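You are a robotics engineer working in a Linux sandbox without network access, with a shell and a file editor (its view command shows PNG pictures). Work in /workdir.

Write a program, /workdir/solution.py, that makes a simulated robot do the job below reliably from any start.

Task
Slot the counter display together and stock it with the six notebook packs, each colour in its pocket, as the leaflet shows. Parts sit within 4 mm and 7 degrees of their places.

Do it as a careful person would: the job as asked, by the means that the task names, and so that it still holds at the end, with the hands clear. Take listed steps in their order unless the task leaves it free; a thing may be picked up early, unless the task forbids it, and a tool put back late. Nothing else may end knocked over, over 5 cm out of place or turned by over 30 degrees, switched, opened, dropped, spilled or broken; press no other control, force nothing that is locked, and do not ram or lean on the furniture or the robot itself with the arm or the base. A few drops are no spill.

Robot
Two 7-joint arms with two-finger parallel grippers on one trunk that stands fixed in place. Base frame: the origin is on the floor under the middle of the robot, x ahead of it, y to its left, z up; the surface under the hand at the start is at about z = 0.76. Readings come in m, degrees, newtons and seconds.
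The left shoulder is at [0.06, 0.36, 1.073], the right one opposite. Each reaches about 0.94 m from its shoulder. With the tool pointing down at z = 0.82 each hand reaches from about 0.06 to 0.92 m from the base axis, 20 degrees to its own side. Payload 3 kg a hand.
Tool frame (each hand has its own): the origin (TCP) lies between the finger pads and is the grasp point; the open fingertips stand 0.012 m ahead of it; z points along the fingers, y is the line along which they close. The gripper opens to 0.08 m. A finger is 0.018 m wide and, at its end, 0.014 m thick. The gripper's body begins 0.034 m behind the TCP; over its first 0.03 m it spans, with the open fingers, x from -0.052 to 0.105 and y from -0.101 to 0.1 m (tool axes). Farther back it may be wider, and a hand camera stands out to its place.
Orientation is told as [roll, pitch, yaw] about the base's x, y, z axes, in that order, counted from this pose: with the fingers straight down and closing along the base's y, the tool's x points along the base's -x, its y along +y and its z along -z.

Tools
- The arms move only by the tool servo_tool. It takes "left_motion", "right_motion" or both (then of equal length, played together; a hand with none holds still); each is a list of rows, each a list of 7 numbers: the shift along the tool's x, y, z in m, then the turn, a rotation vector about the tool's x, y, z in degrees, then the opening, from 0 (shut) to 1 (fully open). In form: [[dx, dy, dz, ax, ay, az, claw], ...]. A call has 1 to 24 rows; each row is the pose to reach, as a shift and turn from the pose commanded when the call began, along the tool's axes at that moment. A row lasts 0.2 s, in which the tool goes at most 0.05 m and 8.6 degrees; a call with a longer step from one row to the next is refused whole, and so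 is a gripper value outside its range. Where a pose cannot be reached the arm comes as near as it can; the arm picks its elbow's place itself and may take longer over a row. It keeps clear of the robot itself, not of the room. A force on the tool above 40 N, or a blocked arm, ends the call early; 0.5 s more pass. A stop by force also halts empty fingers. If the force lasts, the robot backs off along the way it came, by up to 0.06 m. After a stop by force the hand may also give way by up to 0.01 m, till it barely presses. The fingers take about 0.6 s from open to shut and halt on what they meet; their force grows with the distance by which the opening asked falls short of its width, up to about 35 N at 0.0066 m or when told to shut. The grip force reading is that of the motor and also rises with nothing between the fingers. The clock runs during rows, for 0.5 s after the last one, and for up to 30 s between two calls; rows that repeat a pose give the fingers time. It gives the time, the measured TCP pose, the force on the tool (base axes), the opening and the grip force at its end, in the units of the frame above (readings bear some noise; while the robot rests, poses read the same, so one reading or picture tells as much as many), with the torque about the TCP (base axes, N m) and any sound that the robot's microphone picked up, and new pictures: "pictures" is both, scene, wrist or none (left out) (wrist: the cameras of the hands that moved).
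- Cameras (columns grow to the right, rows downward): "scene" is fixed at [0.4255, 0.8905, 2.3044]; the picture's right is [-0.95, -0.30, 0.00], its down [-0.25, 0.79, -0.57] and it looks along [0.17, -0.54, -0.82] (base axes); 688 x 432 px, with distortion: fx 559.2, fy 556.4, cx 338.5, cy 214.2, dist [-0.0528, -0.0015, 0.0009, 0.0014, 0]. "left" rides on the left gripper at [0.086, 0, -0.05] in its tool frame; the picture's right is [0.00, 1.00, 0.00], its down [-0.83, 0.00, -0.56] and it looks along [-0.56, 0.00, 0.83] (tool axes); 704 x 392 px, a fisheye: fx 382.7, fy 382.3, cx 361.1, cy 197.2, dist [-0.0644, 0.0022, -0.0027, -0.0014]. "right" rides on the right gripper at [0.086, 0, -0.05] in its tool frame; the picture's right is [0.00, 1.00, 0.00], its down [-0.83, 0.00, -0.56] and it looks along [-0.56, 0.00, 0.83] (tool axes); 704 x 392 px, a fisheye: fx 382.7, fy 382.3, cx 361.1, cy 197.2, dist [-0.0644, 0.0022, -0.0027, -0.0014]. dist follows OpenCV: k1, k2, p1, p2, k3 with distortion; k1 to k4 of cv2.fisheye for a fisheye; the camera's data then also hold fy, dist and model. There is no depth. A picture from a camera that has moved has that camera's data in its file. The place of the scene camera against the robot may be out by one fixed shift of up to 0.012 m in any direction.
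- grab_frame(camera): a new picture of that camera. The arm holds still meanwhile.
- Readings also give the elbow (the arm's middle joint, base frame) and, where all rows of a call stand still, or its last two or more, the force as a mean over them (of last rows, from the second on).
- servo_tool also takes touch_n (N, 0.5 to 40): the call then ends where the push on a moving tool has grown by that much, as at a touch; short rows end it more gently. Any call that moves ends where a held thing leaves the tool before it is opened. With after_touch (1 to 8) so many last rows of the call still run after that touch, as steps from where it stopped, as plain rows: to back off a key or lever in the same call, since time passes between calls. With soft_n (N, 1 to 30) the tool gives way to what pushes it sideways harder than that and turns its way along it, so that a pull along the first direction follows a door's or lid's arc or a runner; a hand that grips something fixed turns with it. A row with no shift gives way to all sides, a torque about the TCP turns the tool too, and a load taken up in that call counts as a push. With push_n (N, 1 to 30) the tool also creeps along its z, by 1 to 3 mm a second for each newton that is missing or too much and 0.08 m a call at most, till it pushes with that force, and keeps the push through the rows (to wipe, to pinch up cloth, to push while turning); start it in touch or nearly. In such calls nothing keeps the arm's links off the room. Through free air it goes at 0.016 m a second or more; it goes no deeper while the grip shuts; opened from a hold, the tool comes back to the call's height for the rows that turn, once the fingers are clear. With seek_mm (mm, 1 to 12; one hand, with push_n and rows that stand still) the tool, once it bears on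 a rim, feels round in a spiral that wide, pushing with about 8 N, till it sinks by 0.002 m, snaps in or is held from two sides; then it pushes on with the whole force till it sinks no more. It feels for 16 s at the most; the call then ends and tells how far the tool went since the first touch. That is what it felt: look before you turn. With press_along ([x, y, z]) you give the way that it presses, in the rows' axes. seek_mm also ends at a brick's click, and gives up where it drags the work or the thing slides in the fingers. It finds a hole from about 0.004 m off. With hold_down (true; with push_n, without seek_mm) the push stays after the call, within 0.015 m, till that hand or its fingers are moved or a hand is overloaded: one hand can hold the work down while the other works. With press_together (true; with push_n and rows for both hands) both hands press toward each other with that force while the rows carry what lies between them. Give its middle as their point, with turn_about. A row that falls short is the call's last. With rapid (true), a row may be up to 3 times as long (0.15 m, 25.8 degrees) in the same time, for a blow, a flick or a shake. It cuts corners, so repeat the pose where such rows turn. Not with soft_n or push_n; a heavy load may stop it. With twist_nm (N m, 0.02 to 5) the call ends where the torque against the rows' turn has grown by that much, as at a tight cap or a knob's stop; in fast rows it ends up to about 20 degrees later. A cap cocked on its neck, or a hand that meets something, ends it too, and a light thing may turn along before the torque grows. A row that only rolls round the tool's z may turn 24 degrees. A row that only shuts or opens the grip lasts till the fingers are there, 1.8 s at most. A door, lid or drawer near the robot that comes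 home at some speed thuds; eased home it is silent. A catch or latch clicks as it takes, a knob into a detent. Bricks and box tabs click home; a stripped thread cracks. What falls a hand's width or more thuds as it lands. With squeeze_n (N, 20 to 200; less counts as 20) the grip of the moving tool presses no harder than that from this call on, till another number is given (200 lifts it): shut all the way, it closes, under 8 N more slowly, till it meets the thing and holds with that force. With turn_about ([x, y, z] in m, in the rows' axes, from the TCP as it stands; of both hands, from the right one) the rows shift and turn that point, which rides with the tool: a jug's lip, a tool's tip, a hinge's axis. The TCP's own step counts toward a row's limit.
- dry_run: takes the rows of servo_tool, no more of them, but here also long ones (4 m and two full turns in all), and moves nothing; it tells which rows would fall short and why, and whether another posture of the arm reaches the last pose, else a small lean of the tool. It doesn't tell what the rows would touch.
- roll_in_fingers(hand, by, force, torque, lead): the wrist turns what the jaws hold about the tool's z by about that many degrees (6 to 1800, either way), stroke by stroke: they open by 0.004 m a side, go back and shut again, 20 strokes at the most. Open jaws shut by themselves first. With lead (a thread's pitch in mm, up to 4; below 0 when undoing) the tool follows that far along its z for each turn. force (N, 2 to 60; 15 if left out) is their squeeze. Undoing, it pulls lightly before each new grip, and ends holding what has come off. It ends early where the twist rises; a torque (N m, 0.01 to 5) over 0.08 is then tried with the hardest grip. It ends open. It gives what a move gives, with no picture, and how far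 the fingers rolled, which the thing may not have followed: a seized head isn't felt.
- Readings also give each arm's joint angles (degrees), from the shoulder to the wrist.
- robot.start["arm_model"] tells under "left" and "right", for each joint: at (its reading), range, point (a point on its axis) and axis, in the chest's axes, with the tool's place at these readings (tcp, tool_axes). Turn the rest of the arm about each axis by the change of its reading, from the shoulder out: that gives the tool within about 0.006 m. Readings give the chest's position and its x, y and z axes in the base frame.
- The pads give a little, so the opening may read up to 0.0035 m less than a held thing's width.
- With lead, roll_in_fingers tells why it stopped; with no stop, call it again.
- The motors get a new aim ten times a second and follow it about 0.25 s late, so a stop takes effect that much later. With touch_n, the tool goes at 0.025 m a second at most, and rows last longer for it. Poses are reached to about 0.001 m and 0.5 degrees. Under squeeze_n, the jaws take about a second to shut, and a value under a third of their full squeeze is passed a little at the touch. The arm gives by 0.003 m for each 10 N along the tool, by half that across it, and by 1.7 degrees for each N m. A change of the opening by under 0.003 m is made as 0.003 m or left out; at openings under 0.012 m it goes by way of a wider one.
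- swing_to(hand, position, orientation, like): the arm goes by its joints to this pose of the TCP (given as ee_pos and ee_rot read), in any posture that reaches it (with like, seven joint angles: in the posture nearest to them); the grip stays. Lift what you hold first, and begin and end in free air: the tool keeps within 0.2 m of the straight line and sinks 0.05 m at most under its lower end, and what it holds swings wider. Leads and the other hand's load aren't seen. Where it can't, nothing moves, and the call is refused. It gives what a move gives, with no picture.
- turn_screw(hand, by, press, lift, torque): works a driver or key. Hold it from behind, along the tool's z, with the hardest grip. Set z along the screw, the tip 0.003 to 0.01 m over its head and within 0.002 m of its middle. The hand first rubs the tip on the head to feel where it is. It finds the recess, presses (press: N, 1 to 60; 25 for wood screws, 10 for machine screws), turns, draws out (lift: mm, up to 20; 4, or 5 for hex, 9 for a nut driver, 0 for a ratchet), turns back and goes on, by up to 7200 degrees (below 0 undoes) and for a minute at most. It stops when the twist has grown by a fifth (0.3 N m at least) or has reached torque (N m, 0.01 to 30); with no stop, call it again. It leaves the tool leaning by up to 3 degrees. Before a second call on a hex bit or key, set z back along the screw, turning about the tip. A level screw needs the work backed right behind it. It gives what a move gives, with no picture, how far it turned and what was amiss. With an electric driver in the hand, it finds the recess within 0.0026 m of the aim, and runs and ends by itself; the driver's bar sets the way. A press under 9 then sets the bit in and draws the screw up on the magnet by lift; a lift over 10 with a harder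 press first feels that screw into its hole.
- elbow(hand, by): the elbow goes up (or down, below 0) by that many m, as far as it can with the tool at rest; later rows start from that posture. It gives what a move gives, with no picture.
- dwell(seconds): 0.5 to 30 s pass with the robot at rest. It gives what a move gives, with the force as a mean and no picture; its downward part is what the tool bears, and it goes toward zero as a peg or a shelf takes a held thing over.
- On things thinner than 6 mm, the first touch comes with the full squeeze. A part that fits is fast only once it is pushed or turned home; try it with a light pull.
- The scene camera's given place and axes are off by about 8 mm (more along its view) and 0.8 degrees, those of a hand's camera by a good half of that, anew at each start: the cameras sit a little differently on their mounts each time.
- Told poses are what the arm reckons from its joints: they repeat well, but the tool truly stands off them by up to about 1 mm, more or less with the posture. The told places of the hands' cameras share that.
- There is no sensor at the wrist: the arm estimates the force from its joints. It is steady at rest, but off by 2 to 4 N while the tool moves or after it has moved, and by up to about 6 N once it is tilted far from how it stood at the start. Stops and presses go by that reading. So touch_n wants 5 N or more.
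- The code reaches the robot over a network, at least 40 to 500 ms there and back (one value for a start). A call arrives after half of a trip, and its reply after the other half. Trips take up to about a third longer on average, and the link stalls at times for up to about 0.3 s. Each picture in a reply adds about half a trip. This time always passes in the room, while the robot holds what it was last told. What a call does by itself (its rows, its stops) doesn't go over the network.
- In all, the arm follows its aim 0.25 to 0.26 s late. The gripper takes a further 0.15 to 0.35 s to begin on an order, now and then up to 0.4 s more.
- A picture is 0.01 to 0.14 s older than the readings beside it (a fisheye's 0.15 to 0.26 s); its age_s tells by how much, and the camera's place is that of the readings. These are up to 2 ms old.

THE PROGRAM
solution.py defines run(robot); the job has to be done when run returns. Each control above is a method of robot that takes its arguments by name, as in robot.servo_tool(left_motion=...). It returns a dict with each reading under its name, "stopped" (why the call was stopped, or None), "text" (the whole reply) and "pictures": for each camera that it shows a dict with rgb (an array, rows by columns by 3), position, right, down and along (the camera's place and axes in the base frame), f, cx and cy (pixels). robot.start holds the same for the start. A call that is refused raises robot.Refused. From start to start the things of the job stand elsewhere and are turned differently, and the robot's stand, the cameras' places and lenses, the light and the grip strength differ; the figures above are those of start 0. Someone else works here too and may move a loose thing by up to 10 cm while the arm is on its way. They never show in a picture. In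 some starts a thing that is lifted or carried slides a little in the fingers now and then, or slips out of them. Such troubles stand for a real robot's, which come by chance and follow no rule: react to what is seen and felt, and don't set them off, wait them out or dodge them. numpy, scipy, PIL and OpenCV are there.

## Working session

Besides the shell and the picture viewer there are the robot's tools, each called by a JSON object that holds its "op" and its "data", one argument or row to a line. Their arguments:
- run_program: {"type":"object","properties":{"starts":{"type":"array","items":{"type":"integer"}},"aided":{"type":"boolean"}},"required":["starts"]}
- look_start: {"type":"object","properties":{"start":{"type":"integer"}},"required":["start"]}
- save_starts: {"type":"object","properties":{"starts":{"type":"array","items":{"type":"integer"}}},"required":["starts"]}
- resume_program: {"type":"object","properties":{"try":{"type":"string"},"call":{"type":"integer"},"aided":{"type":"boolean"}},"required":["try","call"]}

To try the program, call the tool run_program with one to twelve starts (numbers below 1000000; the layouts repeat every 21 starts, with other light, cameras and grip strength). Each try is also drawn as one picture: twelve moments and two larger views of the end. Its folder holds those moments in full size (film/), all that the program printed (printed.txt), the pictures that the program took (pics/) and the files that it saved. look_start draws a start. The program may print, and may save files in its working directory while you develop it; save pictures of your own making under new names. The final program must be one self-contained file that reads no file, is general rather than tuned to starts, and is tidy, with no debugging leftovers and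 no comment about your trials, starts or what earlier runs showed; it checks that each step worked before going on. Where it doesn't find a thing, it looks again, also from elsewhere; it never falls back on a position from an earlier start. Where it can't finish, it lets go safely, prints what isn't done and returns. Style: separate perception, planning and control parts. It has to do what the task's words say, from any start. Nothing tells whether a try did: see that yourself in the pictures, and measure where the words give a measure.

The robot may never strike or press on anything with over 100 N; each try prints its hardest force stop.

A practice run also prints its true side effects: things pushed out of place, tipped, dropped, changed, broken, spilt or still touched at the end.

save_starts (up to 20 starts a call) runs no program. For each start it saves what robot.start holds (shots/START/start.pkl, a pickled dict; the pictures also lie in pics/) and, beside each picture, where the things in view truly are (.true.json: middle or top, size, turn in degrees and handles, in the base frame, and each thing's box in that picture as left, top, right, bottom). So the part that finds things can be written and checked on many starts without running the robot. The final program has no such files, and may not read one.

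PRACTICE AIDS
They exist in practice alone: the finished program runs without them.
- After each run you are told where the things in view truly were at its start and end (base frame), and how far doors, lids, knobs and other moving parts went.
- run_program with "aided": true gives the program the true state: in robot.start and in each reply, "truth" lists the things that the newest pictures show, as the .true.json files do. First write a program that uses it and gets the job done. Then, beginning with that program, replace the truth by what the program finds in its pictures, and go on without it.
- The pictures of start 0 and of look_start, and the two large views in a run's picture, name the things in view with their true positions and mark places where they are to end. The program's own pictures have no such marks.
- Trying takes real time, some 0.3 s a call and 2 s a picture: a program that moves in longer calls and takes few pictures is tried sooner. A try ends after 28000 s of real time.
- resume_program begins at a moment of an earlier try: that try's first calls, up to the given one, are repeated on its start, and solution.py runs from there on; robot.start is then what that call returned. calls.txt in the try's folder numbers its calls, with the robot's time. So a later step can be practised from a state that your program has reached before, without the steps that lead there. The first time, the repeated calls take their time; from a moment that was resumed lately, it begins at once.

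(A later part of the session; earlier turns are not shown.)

View /workdir/v/a.png

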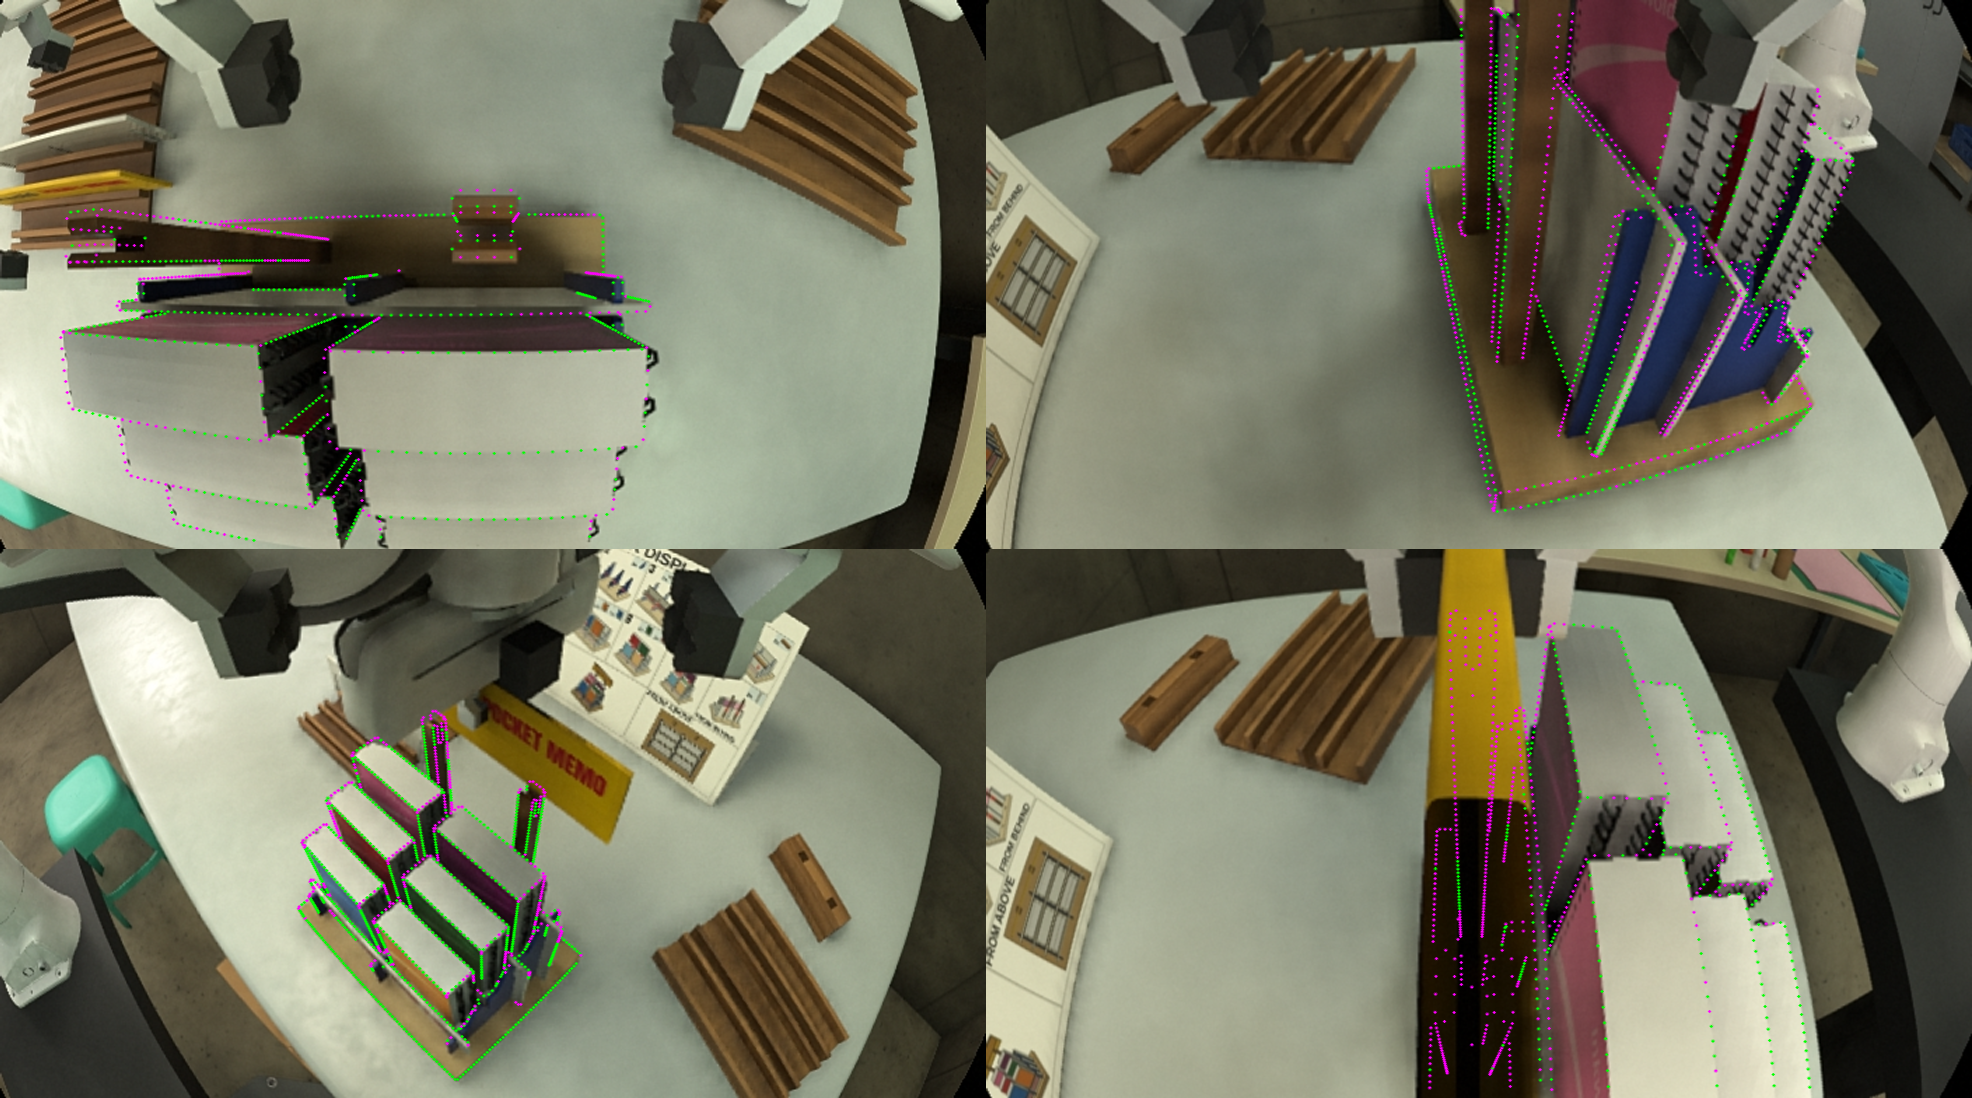

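```bash
cd /workdir && wc -l src/*.py dev/hooks.py dev/paper.py dev/tail.py && cat dev/hooks.py && cat dev/tail.py
```

```text
   422 src/a_model.py
   447 src/b_perception.py
   251 src/bb_search.py
   178 src/bc_table.py
   620 src/c_planning.py
   138 src/d_control.py
   735 src/e_job.py
    63 dev/hooks.py
    80 dev/paper.py
    85 dev/tail.py
  3019 total
class _Done(BaseException): pass
def _rel(tb, p): return _fmt(inverse(tb.display[0].pose) @ p.pose)
_wrap(Table, 'read', None, lambda s, c, r, views: (_log('read ->', r, *[f"\n      {g[0].kind} {_fmt(g[0].pose)} sup {support(views, g, s.scene()):.2f}" for g in s.groups], [p.name for p in s.racks[1][1:]]), _save('read', views, s.scene(), s.scene(), r is not None)))
_wrap(Table, 'calibrate', None, lambda s, c, r, views, groups: (_log('mounts', *[_d(np.eye(4), s.mounts[h]) for h in HANDS], 'plinth', _fmt(s.display[0].pose)), len(groups) == 1 and _save('calib', views, groups[0], s.scene())))
_wrap(Table, 'confirm', lambda s, v, g, *a, **k: g[0].pose, lambda s, c, r, views, g, *a, **k: ((not r or gap_between(c, g[0].pose)[0] > 0.001) and _log('  confirm', g[0].kind, r, _d(c, g[0].pose), 'sup %.2f' % support(views, g, s.scene())), not r and _save('NOconfirm ' + g[0].kind, views, g, s.scene(), True)))
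_wrap(Table, 'find_again', lambda s, v, g: g[0].pose, lambda s, c, r, views, g: (_log('  find_again', g[0].kind, r, _d(c, g[0].pose)), _save('again ' + g[0].kind, views, g, s.scene(), True)))
_wrap(Table, 'find_lost', lambda s, v, p, near: _dump(_S['job'], 'lost'), lambda s, c, r, views, p, near: (_log('  FOUND' if r else '  NOT FOUND', p.name, len(views), _fmt(p.pose), 'rel', _rel(s, p), 'sup %.2f' % support(views, [p], s.scene())), _save('lost ' + p.name, views, [p], s.scene(), True)))
_wrap(Table, 'measure_part', lambda s, v, p, *a, **k: p.pose, lambda s, c, r, views, p, *a, **k: (_log('  part', p.name, r, _d(c, p.pose), 'sup %.2f' % support(views, [p], s.scene())), _save('part ' + p.name, views, [p], s.scene(), not r)))
_wrap(Table, 'measure_held', lambda s, v, p, *a, **k: (p.pose, s.display[0].pose), lambda s, c, r, views, p, *a, **k: (_log('  held', r, 'moved', _d(c[0], p.pose), 'disp', _d(c[1], s.display[0].pose), 'rel', _rel(s, p), 'sup', *['%.2f' % support([v], [p], [*s.scene(), p]) for v in views]), _save('held ' + p.name, views, [p, *s.display], [*s.scene(), p], not r)))
_wrap(Table, 'measure_offered', lambda s, v, p, *a, **k: p.pose, lambda s, c, r, views, p, *a, **k: (_log('  offered', r, 'moved', _d(c, p.pose), 'sup', *['%.2f' % support([v], [p], [*s.scene(), p]) for v in views]), _save('offered ' + p.name, views, [p], [*s.scene(), p], True)))
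def _stage(name):
    def before(s, *a, **k):
        tag = name + (' ' + a[0].name if a else '')
        _S['stage'] = _S.get('stage', 0) + 1; _S['job'] = s
        _dump(s, tag); _log('=====', tag)
        if _S['stage'] > _CFG.get('stages', 99): raise _Done()
    _wrap(Job, name, before)
    f = getattr(Job, name)
    def g(s, *a, **k):
        _S['job'] = s
        if _CFG.get('skip') and name != _CFG['skip']: return
        _CFG['skip'] = None
        return f(s, *a, **k)
    setattr(Job, name, g)
for _n in ('survey', 'bring_plinth', 'calibrate', 'fit'): _stage(_n)
_wrap(Handling, 'close_on', None, lambda s, c, r, g: _log(' close_on', g.part.name, g.hand, _fmt(g.grip @ DOWN), 'tool', _fmt(g.part.pose @ g.grip @ DOWN), r, 'w', s.arms.opening(g.hand)))
_wrap(Handling, 'lower', None, lambda s, c, r, h, d, *a: _log('  lower %.1f left %.1f' % (d * 1e3, r * 1e3)))
_wrap(Handling, 'drag', lambda s, g, h, t, n: _log(' drag', g[0].kind, h, len(t), _fmt(t[0] @ DOWN), _fmt(t[-1] @ DOWN)), lambda s, c, r, g, *a: _log(' dragged to', _fmt(g[0].pose)))
_wrap(Job, 'turn_plinth', lambda s: _log(' turn'), lambda s, c, r, *a: _log(' turned to', _fmt(s.table.display[0].pose)))
_wrap(Job, 'slide_rack', lambda s, r, g: _log(' slide', r[0].kind, _d(r[0].pose, g)))
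_wrap(Handling, 'nudge', lambda s, r: _log(' nudge', r.kind, _fmt(r.pose)))
_wrap(Handling, 'hand_over', lambda s, h, g: _log(' HANDOVER from', h))
_wrap(Handling, 'put_down', lambda s, h, p: _log(' put_down', s.held[h].part.name, _fmt(p)))
_travel = Arms.travel
def _trav(s, hand, path, *a, **k):
    start = s.aim[hand]; q = s.state[hand + '_joint angles']
    try: return _travel(s, hand, path, *a, **k)
    except Trouble as e:
        w = Wrist(hand, path[-1])
        if 'lost what' not in str(e): _log('TRAVEL FAIL', hand, _fmt(start @ DOWN), '->', _fmt(path[-1] @ DOWN), 'at', _fmt(s.tool(hand) @ DOWN), 'q', q, '->', s.state[hand + '_joint angles'], 'wrist %.3f tw %.0f bend %.0f roll %.0f' % (w.stretch, w.twist, w.bend, w.roll), 'other', _fmt(s.tool(OTHER[hand]) @ DOWN), 'elbows', s.state['left_elbow'], s.state['right_elbow'], 'WHY', s.state['text'][:300].replace('\n', ' '))
        raise
Arms.travel = _trav
_wrap(Job, 'insert', None, lambda s, c, r, h, place: _log(' inserted, height %.1f drop %.1f' % (s.height_over(h, place) * 1e3, r * 1e3)))
_wrap(Arms, 'unwind', lambda s, h, t: (s.state[h + '_joint angles'], _S['t']), lambda s, c, r, h, t: _log('  unwind', h, c[0], '->', s.state[h + '_joint angles'], '%.1fs' % (_S['t'] - c[1])))
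_ti = Trouble.__init__
def _tinit(s, *a): _ti(s, *a); _log('  Trouble:', *a)
Trouble.__init__ = _tinit
_wrap(Job, 'recover', lambda s, *a: _log('RECOVER'))
def _lose(s, part):
    if part not in s.lost:
        _log('SLIP/LOST', part.name, _fmt(part.pose)); _S['robot'].grab_frame(camera='scene')
_wrap(Table, 'lose', _lose)
_wrap(Handling, 'lift_out', lambda s, h: _log(' lift', s.held[h].part.name, h))
if _CFG.get('goon'):
    _persist = Job.persist
    def _pers(s, action, *a):
        try: return _persist(s, action, *a)
        except Trouble as e:
            if not a: raise
            _log('GAVE UP on', a[0].name, e); _S['robot'].grab_frame(camera='scene')
            s.finish(); s.steps.remove(a[0]); s.table.lost = []
    Job.persist = _pers
if 'attempts' in _CFG: ATTEMPTS = _CFG['attempts']


# ---------------- DEV TAIL ----------------
import pickle as _pk, base64 as _b64, time as _tm, traceback as _tb, zlib as _zl
np.set_printoptions(precision=4, suppress=True, linewidth=220)
_CFG = __CFG__
_S = dict(n=0, t=0.0, truth={}, job=None, k=0, shots={})
def _log(*a):
    line = ' '.join(map(str, (f"[{_S['n']:4d} {_S['t']:6.1f}]", *a))); open('log.txt', 'a').write(line + '\n'); _S['last'] = line[-160:]
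def _fmt(T):
    e = Rotation.from_matrix(T[:3, :3]).as_euler('xyz', degrees=True)
    return '(%.1f %.1f %.1f | %.2f %.2f %.2f)' % (*(T[:3, 3] * 1e3), *e)
def _d(a, b):
    s = pose_step(inverse(a) @ b)
    return '(%.2f %.2f %.2f | %.2f %.2f %.2f)' % (*(s[:3] * 1e3), *s[3:])
class _Robot:
    def __init__(s, r): s.r = r; s.start = r.start; s.Refused = r.Refused; _S['t'] = r.start['time_s']
    def __getattr__(s, name):
        f = getattr(s.r, name)
        def g(**kw):
            _S['n'] += 1
            out = f(**kw); _S['t'] = out.get('time_s', _S['t'])
            if out.get('truth'): _S['truth'] = out['truth']
            if name != 'grab_frame':
                hs = [h for h in HANDS if h + '_motion' in kw or kw.get('hand') == h]
                snd = [l for l in out.get('text', '').split('\n') if 'sound' in l.lower() or 'heard' in l.lower() or 'fell short' in l.lower()]
                if 'push_n' in kw and _CFG.get('pushtext'): _log(out['text'][:400])
                if out.get('stopped') or snd or 'push_n' in kw or _CFG.get('verbose') or 'touch_n' in kw:
                    _log('   .', name, {k: v for k, v in kw.items() if 'motion' not in k}, 'STOP ' + str(out['stopped']).replace('the force on the tool changed by as much as was asked', 'touch').replace('stopped in ', '').replace("; the commanded pose now lies on the row's line, as far along as the tool got", '')[:_CFG.get('stoplen', 60)] if out.get('stopped') else '', *snd,
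                         *[f"{h[0]} {np.array(out[h + '_ee_pos'])} F{out[h + '_contact_force']} w{out[h + '_gripper_width']}" for h in hs])
            return out
        return g
def _overlay(view, bodies, scene, sc=1.5):
    im = cv2.resize(np.ascontiguousarray(view.rgb[:, :, ::-1]), None, fx=sc, fy=sc, interpolation=cv2.INTER_CUBIC)
    for l in outlines([view], bodies, scene, 300):
        for (u, v), o in zip(view.project(l.points), l.borne_out()):
            cv2.circle(im, (int(((u + .5) * sc - .5) * 16), int(((v + .5) * sc - .5) * 16)), 14, (0, 255, 0) if o else (255, 0, 255), -1, cv2.LINE_AA, 4)
    return np.ascontiguousarray(im[::-1, ::-1])
def _save(tag, views, bodies, scene, force=False):
    if not (_CFG.get('overlays') or force): return
    ims = [_overlay(v, bodies, scene, 1.5 if len(views) < 3 else 1) for v in views[:8]]
    nc = 1 if len(ims) < 3 else 2
    while len(ims) % nc: ims.append(ims[0] * 0)
    _S['k'] += 1
    cv2.imwrite(f"o{_S['n']:04d}_{_S['k']:03d}_{tag.replace(' ', '_')}.jpg", np.vstack([np.hstack(ims[i:i + nc]) for i in range(0, len(ims), nc)]))
def _wrap(cls, name, before=None, after=None):
    f = getattr(cls, name)
    def g(self, *a, **k):
        ctx = before(self, *a, **k) if before else None
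        r = f(self, *a, **k)
        if after: after(self, ctx, r, *a, **k)
        return r
    setattr(cls, name, g)
__HOOKS__
class _P(_pk.Pickler):
    def persistent_id(s, o):
        if isinstance(o, Shape): return 'S' + next((k for k, v in SHAPES.items() if v is o), 'post')
        if isinstance(o, _Robot): return 'R'
        if isinstance(o, type) and o.__name__ in globals() and globals()[o.__name__] is o and o.__module__ == __name__: return 'C' + o.__name__
        return None
    def reducer_override(s, o):
        if type(o).__module__ == __name__ and not isinstance(o, (type, Shape, _Robot)) and hasattr(o, '__dict__'):
            import copyreg
            return copyreg._reconstructor, (type(o), object, None), {k: v for k, v in o.__dict__.items() if k != 'state'}
        return NotImplemented
class _U(_pk.Unpickler):
    def persistent_load(s, i): return SHAPES[i[1:]] if i[0] == 'S' else _S['robot'] if i == 'R' else globals()[i[1:]]
def _dump(job, tag):
    with open(f"state_{_S['n']:04d}_{tag.replace(' ', '_')}.pkl", 'wb') as f: _P(f).dump(job)
_run = run
def run(robot):
    import io
    _S['robot'] = robot = _Robot(robot)
    if _CFG.get('state'):
        job = _U(io.BytesIO(_zl.decompress(_b64.b64decode(_CFG['state'])))).load()
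        job.arms.state = robot.start; _S['n'] = _CFG['call']
        def init(self, robot): self.__dict__.update(job.__dict__)
        Job.__init__ = init
    t = _tm.process_time()
    try: _run(robot)
    except _Done: _log('DEV STOP')
    except Exception: _log('EXC', '\n'.join(l for l in _tb.format_exc().split('\n') if ('File' in l and not l.endswith(' in g')) or l[:1] not in ' ')[-700:])
    print(_S.get('last', ''))
    _log('end; cpu %.0f' % (_tm.process_time() - t))
    if _CFG.get('shots'): _pk.dump(_S['shots'], open('shots.pkl', 'wb'))
```

```bash
cd /workdir && cat src/a_model.py
```

```text
"""Builds the counter display and stocks it, step by step as its leaflet shows.

Parts of this file:
  MODEL       shapes of the kit, of its racks and of the hands; the leaflet's places
  PERCEPTION  finds those shapes in the hand cameras' pictures
  PLANNING    reach, clearance, routes, grasps and the building site
  CONTROL     moves the arms and the fingers
  JOB         the leaflet's steps, each one checked before the next
"""
import copy
import functools
import itertools
from contextlib import suppress

import cv2
import numpy as np
from scipy.optimize import linear_sum_assignment
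from scipy.spatial.transform import Rotation

# ======================================================================================
# MODEL
# A thing's frame: origin in the middle of its foot, x to the right, y to the back, z up.
# Lengths are in m and angles in degrees.
# ======================================================================================

TABLE_Z = 0.76
HANDS = ("left", "right")
EX, EY, EZ = np.eye(3)


def pose(position=(0, 0, 0), yaw=0.0, pitch=0.0, roll=0.0):
    matrix = np.eye(4)
    matrix[:3, :3] = Rotation.from_euler("xyz", [roll, pitch, yaw], degrees=True).as_matrix()
    matrix[:3, 3] = position
    return matrix


def step_pose(step):
    """The pose(s) of a shift and a rotation vector, given as six numbers."""
    step = np.asarray(step, float)
    matrix = np.zeros(step.shape[:-1] + (4, 4))
    matrix[..., :3, :3] = Rotation.from_rotvec(step[..., 3:], degrees=True).as_matrix()
    matrix[..., :3, 3] = step[..., :3]
    matrix[..., 3, 3] = 1
    return matrix


def pose_step(matrix):
    return np.r_[matrix[:3, 3], Rotation.from_matrix(matrix[:3, :3]).as_rotvec(degrees=True)]


def inverse(matrix):
    result = np.eye(4)
    result[:3, :3] = matrix[:3, :3].T
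    result[:3, 3] = -matrix[:3, :3].T @ matrix[:3, 3]
    return result


def rigid(matrix):
    """The pose, rid of the rounding errors that products of poses gather."""
    result, turn = matrix.copy(), matrix[:3, :3]
    result[:3, :3] = 1.5 * turn - 0.5 * turn @ turn.T @ turn
    return result


def apply(matrix, points):
    return np.asarray(points) @ matrix[:3, :3].T + matrix[:3, 3]


def raised(matrix, height):
    return pose((0, 0, height)) @ matrix


def blend(start, end, share):
    return start @ step_pose(pose_step(inverse(start) @ end) * share)


def gap_between(first, second):
    """Distance and angle between two poses."""
    step = pose_step(inverse(first) @ second)
    return np.linalg.norm(step[:3]), np.linalg.norm(step[3:])


def yaw_of(matrix):
    return np.degrees(np.arctan2(matrix[1, 0], matrix[0, 0]))


def wrap(angle, period=360.0):
    return (angle + period / 2) % period - period / 2


def unit(vector):
    vector = np.asarray(vector, float)
    return vector / np.maximum(np.linalg.norm(vector, axis=-1, keepdims=True), 1e-12)


class Shape:
    """Boxes that fill a thing, and points along its edges with the two faces that meet there."""

    SPACING = 0.004

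    def __init__(self):
        self.lows, self.highs = np.zeros((0, 3)), np.zeros((0, 3))
        self.edges = np.zeros((0, 6, 3))  # point, direction, then normal and breadth of each face
        self.lines = []                   # the two ends of each edge

    @property
    def size(self):
        return self.highs.max(0) - self.lows.min(0)

    @property
    def middle(self):
        return (self.highs.max(0) + self.lows.min(0)) / 2

    @property
    def corners(self):
        return np.array([corner for ends in zip(self.lows, self.highs) for corner in itertools.product(*zip(*ends))])

    def fill(self, low, high):
        self.lows, self.highs = np.vstack([self.lows, low]), np.vstack([self.highs, high])
        return self

    def edge(self, start, end, *faces):
        start, end = np.asarray(start, float), np.asarray(end, float)
        count = max(1, round(np.linalg.norm(end - start) / self.SPACING))
        rows = np.tile([start, unit(end - start), *faces], (count, 1, 1))
        rows[:, 0] += np.outer((np.arange(count) + 0.5) / count, end - start)
        self.edges = np.concatenate([self.edges, rows])
        self.lines.append((start, end))

    def box(self, low, high, along=(0, 1, 2), foot=True):
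        """A box with its edges along the given axes."""
        ends, size, axes = np.array([low, high], float), np.subtract(high, low), np.eye(3)
        for axis in along:
            a, b = [i for i in range(3) if i != axis]
            for i, j in itertools.product((0, 1), repeat=2):
                if b == 2 and j == 0 and not foot:
                    continue
                start = ends[0].copy()
                start[a], start[b] = ends[i, a], ends[j, b]
                out_a, out_b = axes[a] * (2 * i - 1), axes[b] * (2 * j - 1)
                self.edge(start, start + axes[axis] * size[axis],
                          out_a, -out_b * size[b], out_b, -out_a * size[a])
        return self.fill(low, high)

    def block(self, x, y, top, bottom=0.0, at=(0, 0), **options):
        return self.box([at[0] - x / 2, at[1] - y / 2, bottom],
                        [at[0] + x / 2, at[1] + y / 2, top], **options)

    def recess(self, at, x, y, top, depth):
        """The rim of a slot or hole in a top face."""
        for out, half, run in ((EX, x / 2, EY * y / 2), (EY, y / 2, EX * x / 2)):
            for side in (-1, 1):
                middle = np.array([*at, top]) + side * half * out
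                self.edge(middle - run, middle + run, EZ, side * out * 0.015, -side * out, -EZ * depth)

    def plate(self, outline, thickness):
        """A flat part in the x-z plane; the outline runs anticlockwise."""
        corners = np.array([[x, 0, z] for x, z in outline])
        sides = np.roll(corners, -1, 0) - corners
        outs, half = unit(np.cross(EY, sides)), EY * thickness / 2
        for i, (corner, side, out) in enumerate(zip(corners, sides, outs)):
            if np.linalg.norm(side) > 0.003:
                for face in (-1, 1):
                    self.edge(corner + face * half, corner + side + face * half,
                              face * EY, -out * 0.02, out, -face * 2 * half)
            if unit(sides[i - 1]) @ out > 0.3:
                self.edge(corner - half, corner + half, out, side, outs[i - 1], -sides[i - 1])
        return self


PLATE = 0.004                                   # thickness of panels and boards
PLINTH_TOP, SLOT_DEPTH = 0.026, 0.018
SLOT_X, SLOT_Y = (-0.11, 0.0, 0.11), -0.0105
HOLE_X, HOLE_Y = (-0.055, 0.055), 0.0745
NOTCH_AT = (-0.0567, -0.0189, 0.0189, 0.0567)   # along a panel, from its low end
NOTCH_ENTRY = 0.0265                            # how high a board is when it enters the notches
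BOARD_HEIGHT = {"price board": 0.045, "low board": 0.075, "high board": 0.105, "tall board": 0.135}
POST_SIDE, POST_LENGTH, POST_SLOT = 0.014, 0.2555, 0.025
PACK_THICKNESS = 0.029
RACK_FLOOR = 0.006


def plinth_shape():
    shape = Shape().block(0.27, 0.193, PLINTH_TOP)
    for x in SLOT_X:
        shape.recess((x, SLOT_Y), 0.0046, 0.1412, PLINTH_TOP, SLOT_DEPTH)
    for x in HOLE_X:
        shape.recess((x, HOLE_Y), 0.0148, 0.0148, PLINTH_TOP, SLOT_DEPTH)
    return shape


def panel_shape():
    shape, flat, notch, bevel, t = Shape(), 0.0133, 0.0024, 0.0018, PLATE / 2
    outline = [(-0.07, bevel), (-0.07 + bevel, 0), (0.07 - bevel, 0), (0.07, bevel)]
    for at, height in reversed(list(zip(NOTCH_AT, BOARD_HEIGHT.values()))):
        top = height + SLOT_DEPTH
        outline += [(at + flat, top), (at + notch + bevel, top), (at + notch, top - bevel),
                    (at + notch, top - 0.028), (at - notch, top - 0.028), (at - notch, top - bevel),
                    (at - notch - bevel, top), (at - flat, top)]
        shape.fill([at - flat, -t, 0], [at - notch, t, top])
        shape.fill([at - notch, -t, 0], [at + notch, t, top - 0.028])
        shape.fill([at + notch, -t, 0], [at + flat, t, top])
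        if at < NOTCH_AT[-1]:
            shape.fill([at + flat, -t, 0], [at + flat + 0.0056, t, top + 0.007])
            shape.fill([at + flat + 0.0056, -t, 0], [at + flat + 0.0112, t, top + 0.022])
    return shape.plate(outline, PLATE)


def board_shape(height, slots=SLOT_X):
    shape, slot, bevel, t, deep = Shape(), 0.0024, 0.0018, PLATE / 2, height - 0.0275
    outline, left = [(-0.125, height), (-0.125, 0)], -0.125
    for x in slots:
        outline += [(x - slot - bevel, 0), (x - slot, bevel), (x - slot, deep),
                    (x + slot, deep), (x + slot, bevel), (x + slot + bevel, 0)]
        shape.fill([left, -t, 0], [x - slot, t, height])
        shape.fill([x - slot, -t, deep], [x + slot, t, height])
        left = x + slot
    shape.fill([left, -t, 0], [0.125, t, height])
    return shape.plate(outline + [(0.125, 0), (0.125, height)], PLATE)


def post_shape():
    """Its slot runs along its y."""
    half, slot, bevel, top, floor = POST_SIDE / 2, 0.0024, 0.0012, POST_LENGTH, POST_LENGTH - POST_SLOT
    side = [(half, 0), (half, top), (slot + bevel, top), (slot, top - bevel), (slot, floor)]
    shape = Shape().plate(side + [(-x, z) for x, z in reversed(side)], POST_SIDE)
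    shape.fill([-half, -half, 0], [half, half, floor])
    return shape.fill([-half, -half, floor], [-slot, half, top]).fill([slot, -half, floor], [half, half, top])


def pack_shape():
    tray = Shape().block(0.1, 0.03, 0.034)
    return tray.block(0.09, PACK_THICKNESS, 0.147, 0.034, foot=False)


def board_rack_shape():
    shape = Shape().block(0.2, 0.297, RACK_FLOOR, along=(1,))
    for row, side in itertools.product(range(8), (-1, 1)):
        shape.block(0.2, 0.006, 0.022, RACK_FLOOR, (0, -0.14 + 0.04 * row + side * 0.0055), foot=False)
    return shape


def pack_rack_shape():
    shape = Shape().block(0.252, 0.166, RACK_FLOOR, along=(1,))
    for y, side in itertools.product((-0.06, 0, 0.06), (-1, 1)):
        shape.block(0.252, 0.006, 0.026, RACK_FLOOR, (0, y + side * 0.02), foot=False)
    return shape


SHAPES = {
    "plinth": plinth_shape(),
    "panel": panel_shape(),
    **{name: board_shape(height) for name, height in BOARD_HEIGHT.items()},
    "header": board_shape(0.075, ()),
    "low riser": Shape().block(0.101, 0.03, 0.03),
    "tall riser": Shape().block(0.101, 0.03, 0.06),
    "pack": pack_shape(),
    "post": post_shape(),
    "board rack": board_rack_shape(),
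    "pack rack": pack_rack_shape(),
    "post stand": Shape().block(0.15, 0.06, 0.005, foot=False).block(0.15, 0.04, 0.0335, 0.005, foot=False),
}

# Colours as (red - green, blue - green) over the sum, after balancing on the table.
COLOURS = {
    "white": (0.0, -0.01), "wood": (0.11, -0.11), "yellow": (0.12, -0.38), "navy": (-0.10, 0.30),
    "red": (0.52, 0.0), "pink": (0.28, 0.12), "purple": (0.32, 0.23), "blue": (-0.28, 0.29),
    "green": (-0.42, -0.33), "orange": (0.30, -0.29),
}
PRINTED = {"header": 0.0, "price board": -0.125}    # from where on their fronts bear red words
KIND_COLOUR = {"panel": "navy", "header": "yellow", "pack": "white", **dict.fromkeys(BOARD_HEIGHT, "white")}

# The leaflet's pockets, by rows from the front, each as (left, right).
POCKETS = (("blue", "orange"), ("red", "green"), ("pink", "purple"))
POCKET_FLOOR = (0.0, 0.03, 0.06)
# No finger fits into a pocket beside a part, so these are let go from up to this high over its floor.
POCKETED = {"low riser": 0.103, "tall riser": 0.123, "pack": 0.014}
# A part that has slid in the fingers may be let go higher still, while its place already guides it.
GUIDED = {**dict.fromkeys(BOARD_HEIGHT, 0.02), "pack": 0.02}

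# What the racks hold, and where.
BOARD_RACK = [(kind, pose((-0.009 * (kind == "panel"), -0.14 + 0.04 * row, RACK_FLOOR)))
              for row, kind in enumerate(("price board", "header", "low board", "high board",
                                          "panel", "panel", "panel", "tall board"))]
PACK_RACK = [("pack", pose((x, y, RACK_FLOOR))) for y in (-0.06, 0, 0.06) for x in (-0.065, 0.065)]
POST_STAND = [("post", pose((x, 0, 0.004), yaw=90)) for x in (-0.04, 0.04)]
MOST_LEAN = {"board rack": 4.2, "post stand": 1.4}      # of the parts that stand loosely in them


def panel_place(x):
    return pose((x, SLOT_Y, PLINTH_TOP - SLOT_DEPTH), yaw=90)


def board_place(kind):
    return pose((0, SLOT_Y + NOTCH_AT[list(BOARD_HEIGHT).index(kind)], PLINTH_TOP))


def pocket_place(row, side, height=0.0):
    y = SLOT_Y + (NOTCH_AT[row] + NOTCH_AT[row + 1]) / 2
    return pose(((-0.055, 0.055)[side], y, PLINTH_TOP + height))


def post_place(x):
    return pose((x, HOLE_Y, PLINTH_TOP - SLOT_DEPTH), yaw=90)


HEADER_PLACE = pose((0, HOLE_Y, PLINTH_TOP - SLOT_DEPTH + POST_LENGTH - POST_SLOT))


class Step:
    """One of the leaflet's steps: the name of a part and its place on the plinth, later the part itself."""

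    def __init__(self, name, place):
        self.name, self.place, self.part = name, place, None


def leaflet():
    steps = [Step("panel", panel_place(x)) for x in SLOT_X]
    steps += [Step(kind, board_place(kind)) for kind in BOARD_HEIGHT]
    steps += [Step(kind, pocket_place(row, side)) for row, kind in ((1, "low riser"), (2, "tall riser"))
              for side in (0, 1)]
    steps += [Step(f"{colour} pack", pocket_place(row, side, POCKET_FLOOR[row]))
              for row, colours in enumerate(POCKETS) for side, colour in enumerate(colours)]
    return steps + [Step("post", post_place(x)) for x in HOLE_X] + [Step("header", HEADER_PLACE)]


class Body:
    """A thing in the room, where it is believed to be."""

    def __init__(self, kind, place, shape=None):
        self.kind, self.pose = kind, place
        self.shape = shape or SHAPES[kind]
        self.colour = KIND_COLOUR.get(kind, "wood")
        self.name = kind
        self.snags = []                 # grips that did not work
        self.homes = []                 # poses that it may fall into

    @property
    def middle(self):
        return apply(self.pose, self.shape.middle)


TABLE = Body("table", pose((0, 0, TABLE_Z)), Shape().fill([0.3, -1.5, -0.1], [1.5, 1.5, 0]))


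def half_turns(shape):
    """The turns that bring a shape's bounding box onto itself."""
    middle = pose(shape.middle)
    rolls = range(0, 360, 90 if abs(shape.size[1] - shape.size[2]) < 1e-6 else 180)
    return [middle @ pose(yaw=yaw, roll=roll) @ inverse(middle) for roll in rolls for yaw in (0, 180)]


def same_outline(shape):
    """The turns that bring a shape onto itself."""
    corners = shape.corners
    return [turn for turn in half_turns(shape)
            if np.abs(apply(turn, corners)[:, None] - corners).max(2).min(1).max() < 0.0005]


def laid_flat(body):
    """The body's pose with a face flat on the table, if it is close to that."""
    up = body.pose[:3, np.argmax(np.abs(body.pose[2, :3]))]
    up = up * np.sign(up[2])
    middle = pose(body.middle)
    place = middle @ step_pose([0, 0, 0, *np.degrees(np.cross(up, EZ))]) @ inverse(middle) @ body.pose
    height = apply(place, body.shape.corners)[:, 2].min() - TABLE_Z
    return raised(place, -height) if up[2] > np.cos(np.radians(4)) and abs(height) < 0.003 else None


def stood_up(place):
    """The pose of a part that leans a little, set upright on its foot. Other poses stay."""
    return pose(place[:3, 3], yaw_of(place)) if place[2, 2] > np.cos(np.radians(7)) else place


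def leans(part):
    return part.pose[2, 2] < np.cos(np.radians(1.2))


def loaded(kind, contents=()):
    """A thing that stands on the table, followed by the things that it holds."""
    return [Body(kind, np.eye(4)), *(Body(part, place) for part, place in contents)]


def move_bodies(bodies, motion):
    for body in bodies:
        body.pose = rigid(motion @ body.pose)


def place_bodies(bodies, place):
    """Puts the first body at the place, and takes the others along."""
    move_bodies(bodies, place @ inverse(bodies[0].pose))


FULL_OPENING, FINGER_TIP = 0.08, 0.012


def finger_shape(opening):
    shape = Shape()
    for side in (-1, 1):
        for x, inner, outer, z0, z1 in ((0.009, 0, 0.017, 0.003, FINGER_TIP),
                                        (0.0095, 0, 0.021, -0.009, 0.003),
                                        (0.0105, 0.002, 0.0265, -0.034, -0.009)):
            y0, y1 = sorted((side * (opening / 2 + inner), side * (opening / 2 + outer)))
            shape.fill([-x, y0, z0], [x, y1, z1])
    return shape


PALM = (Shape()
        .fill([-0.021, -0.102, -0.05], [0.021, 0.102, -0.034])
        .fill([-0.032, -0.104, -0.105], [0.032, 0.104, -0.05])
        .fill([-0.053, -0.04, -0.075], [-0.028, 0.04, -0.034])
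        .fill([0.03, -0.015, -0.1], [0.07, 0.015, -0.055])
        .fill([0.065, -0.025, -0.075], [0.106, 0.025, -0.034])
        .fill([-0.05, -0.05, -0.28], [0.05, 0.05, -0.105]))


FOREARM_END = Shape().fill([-0.055, -0.06, -0.2], [0.055, 0.06, 0.1])


def hand_bodies(tool, opening):
    return [Body("fingers", tool, finger_shape(opening)), Body("palm", tool, PALM)]
```

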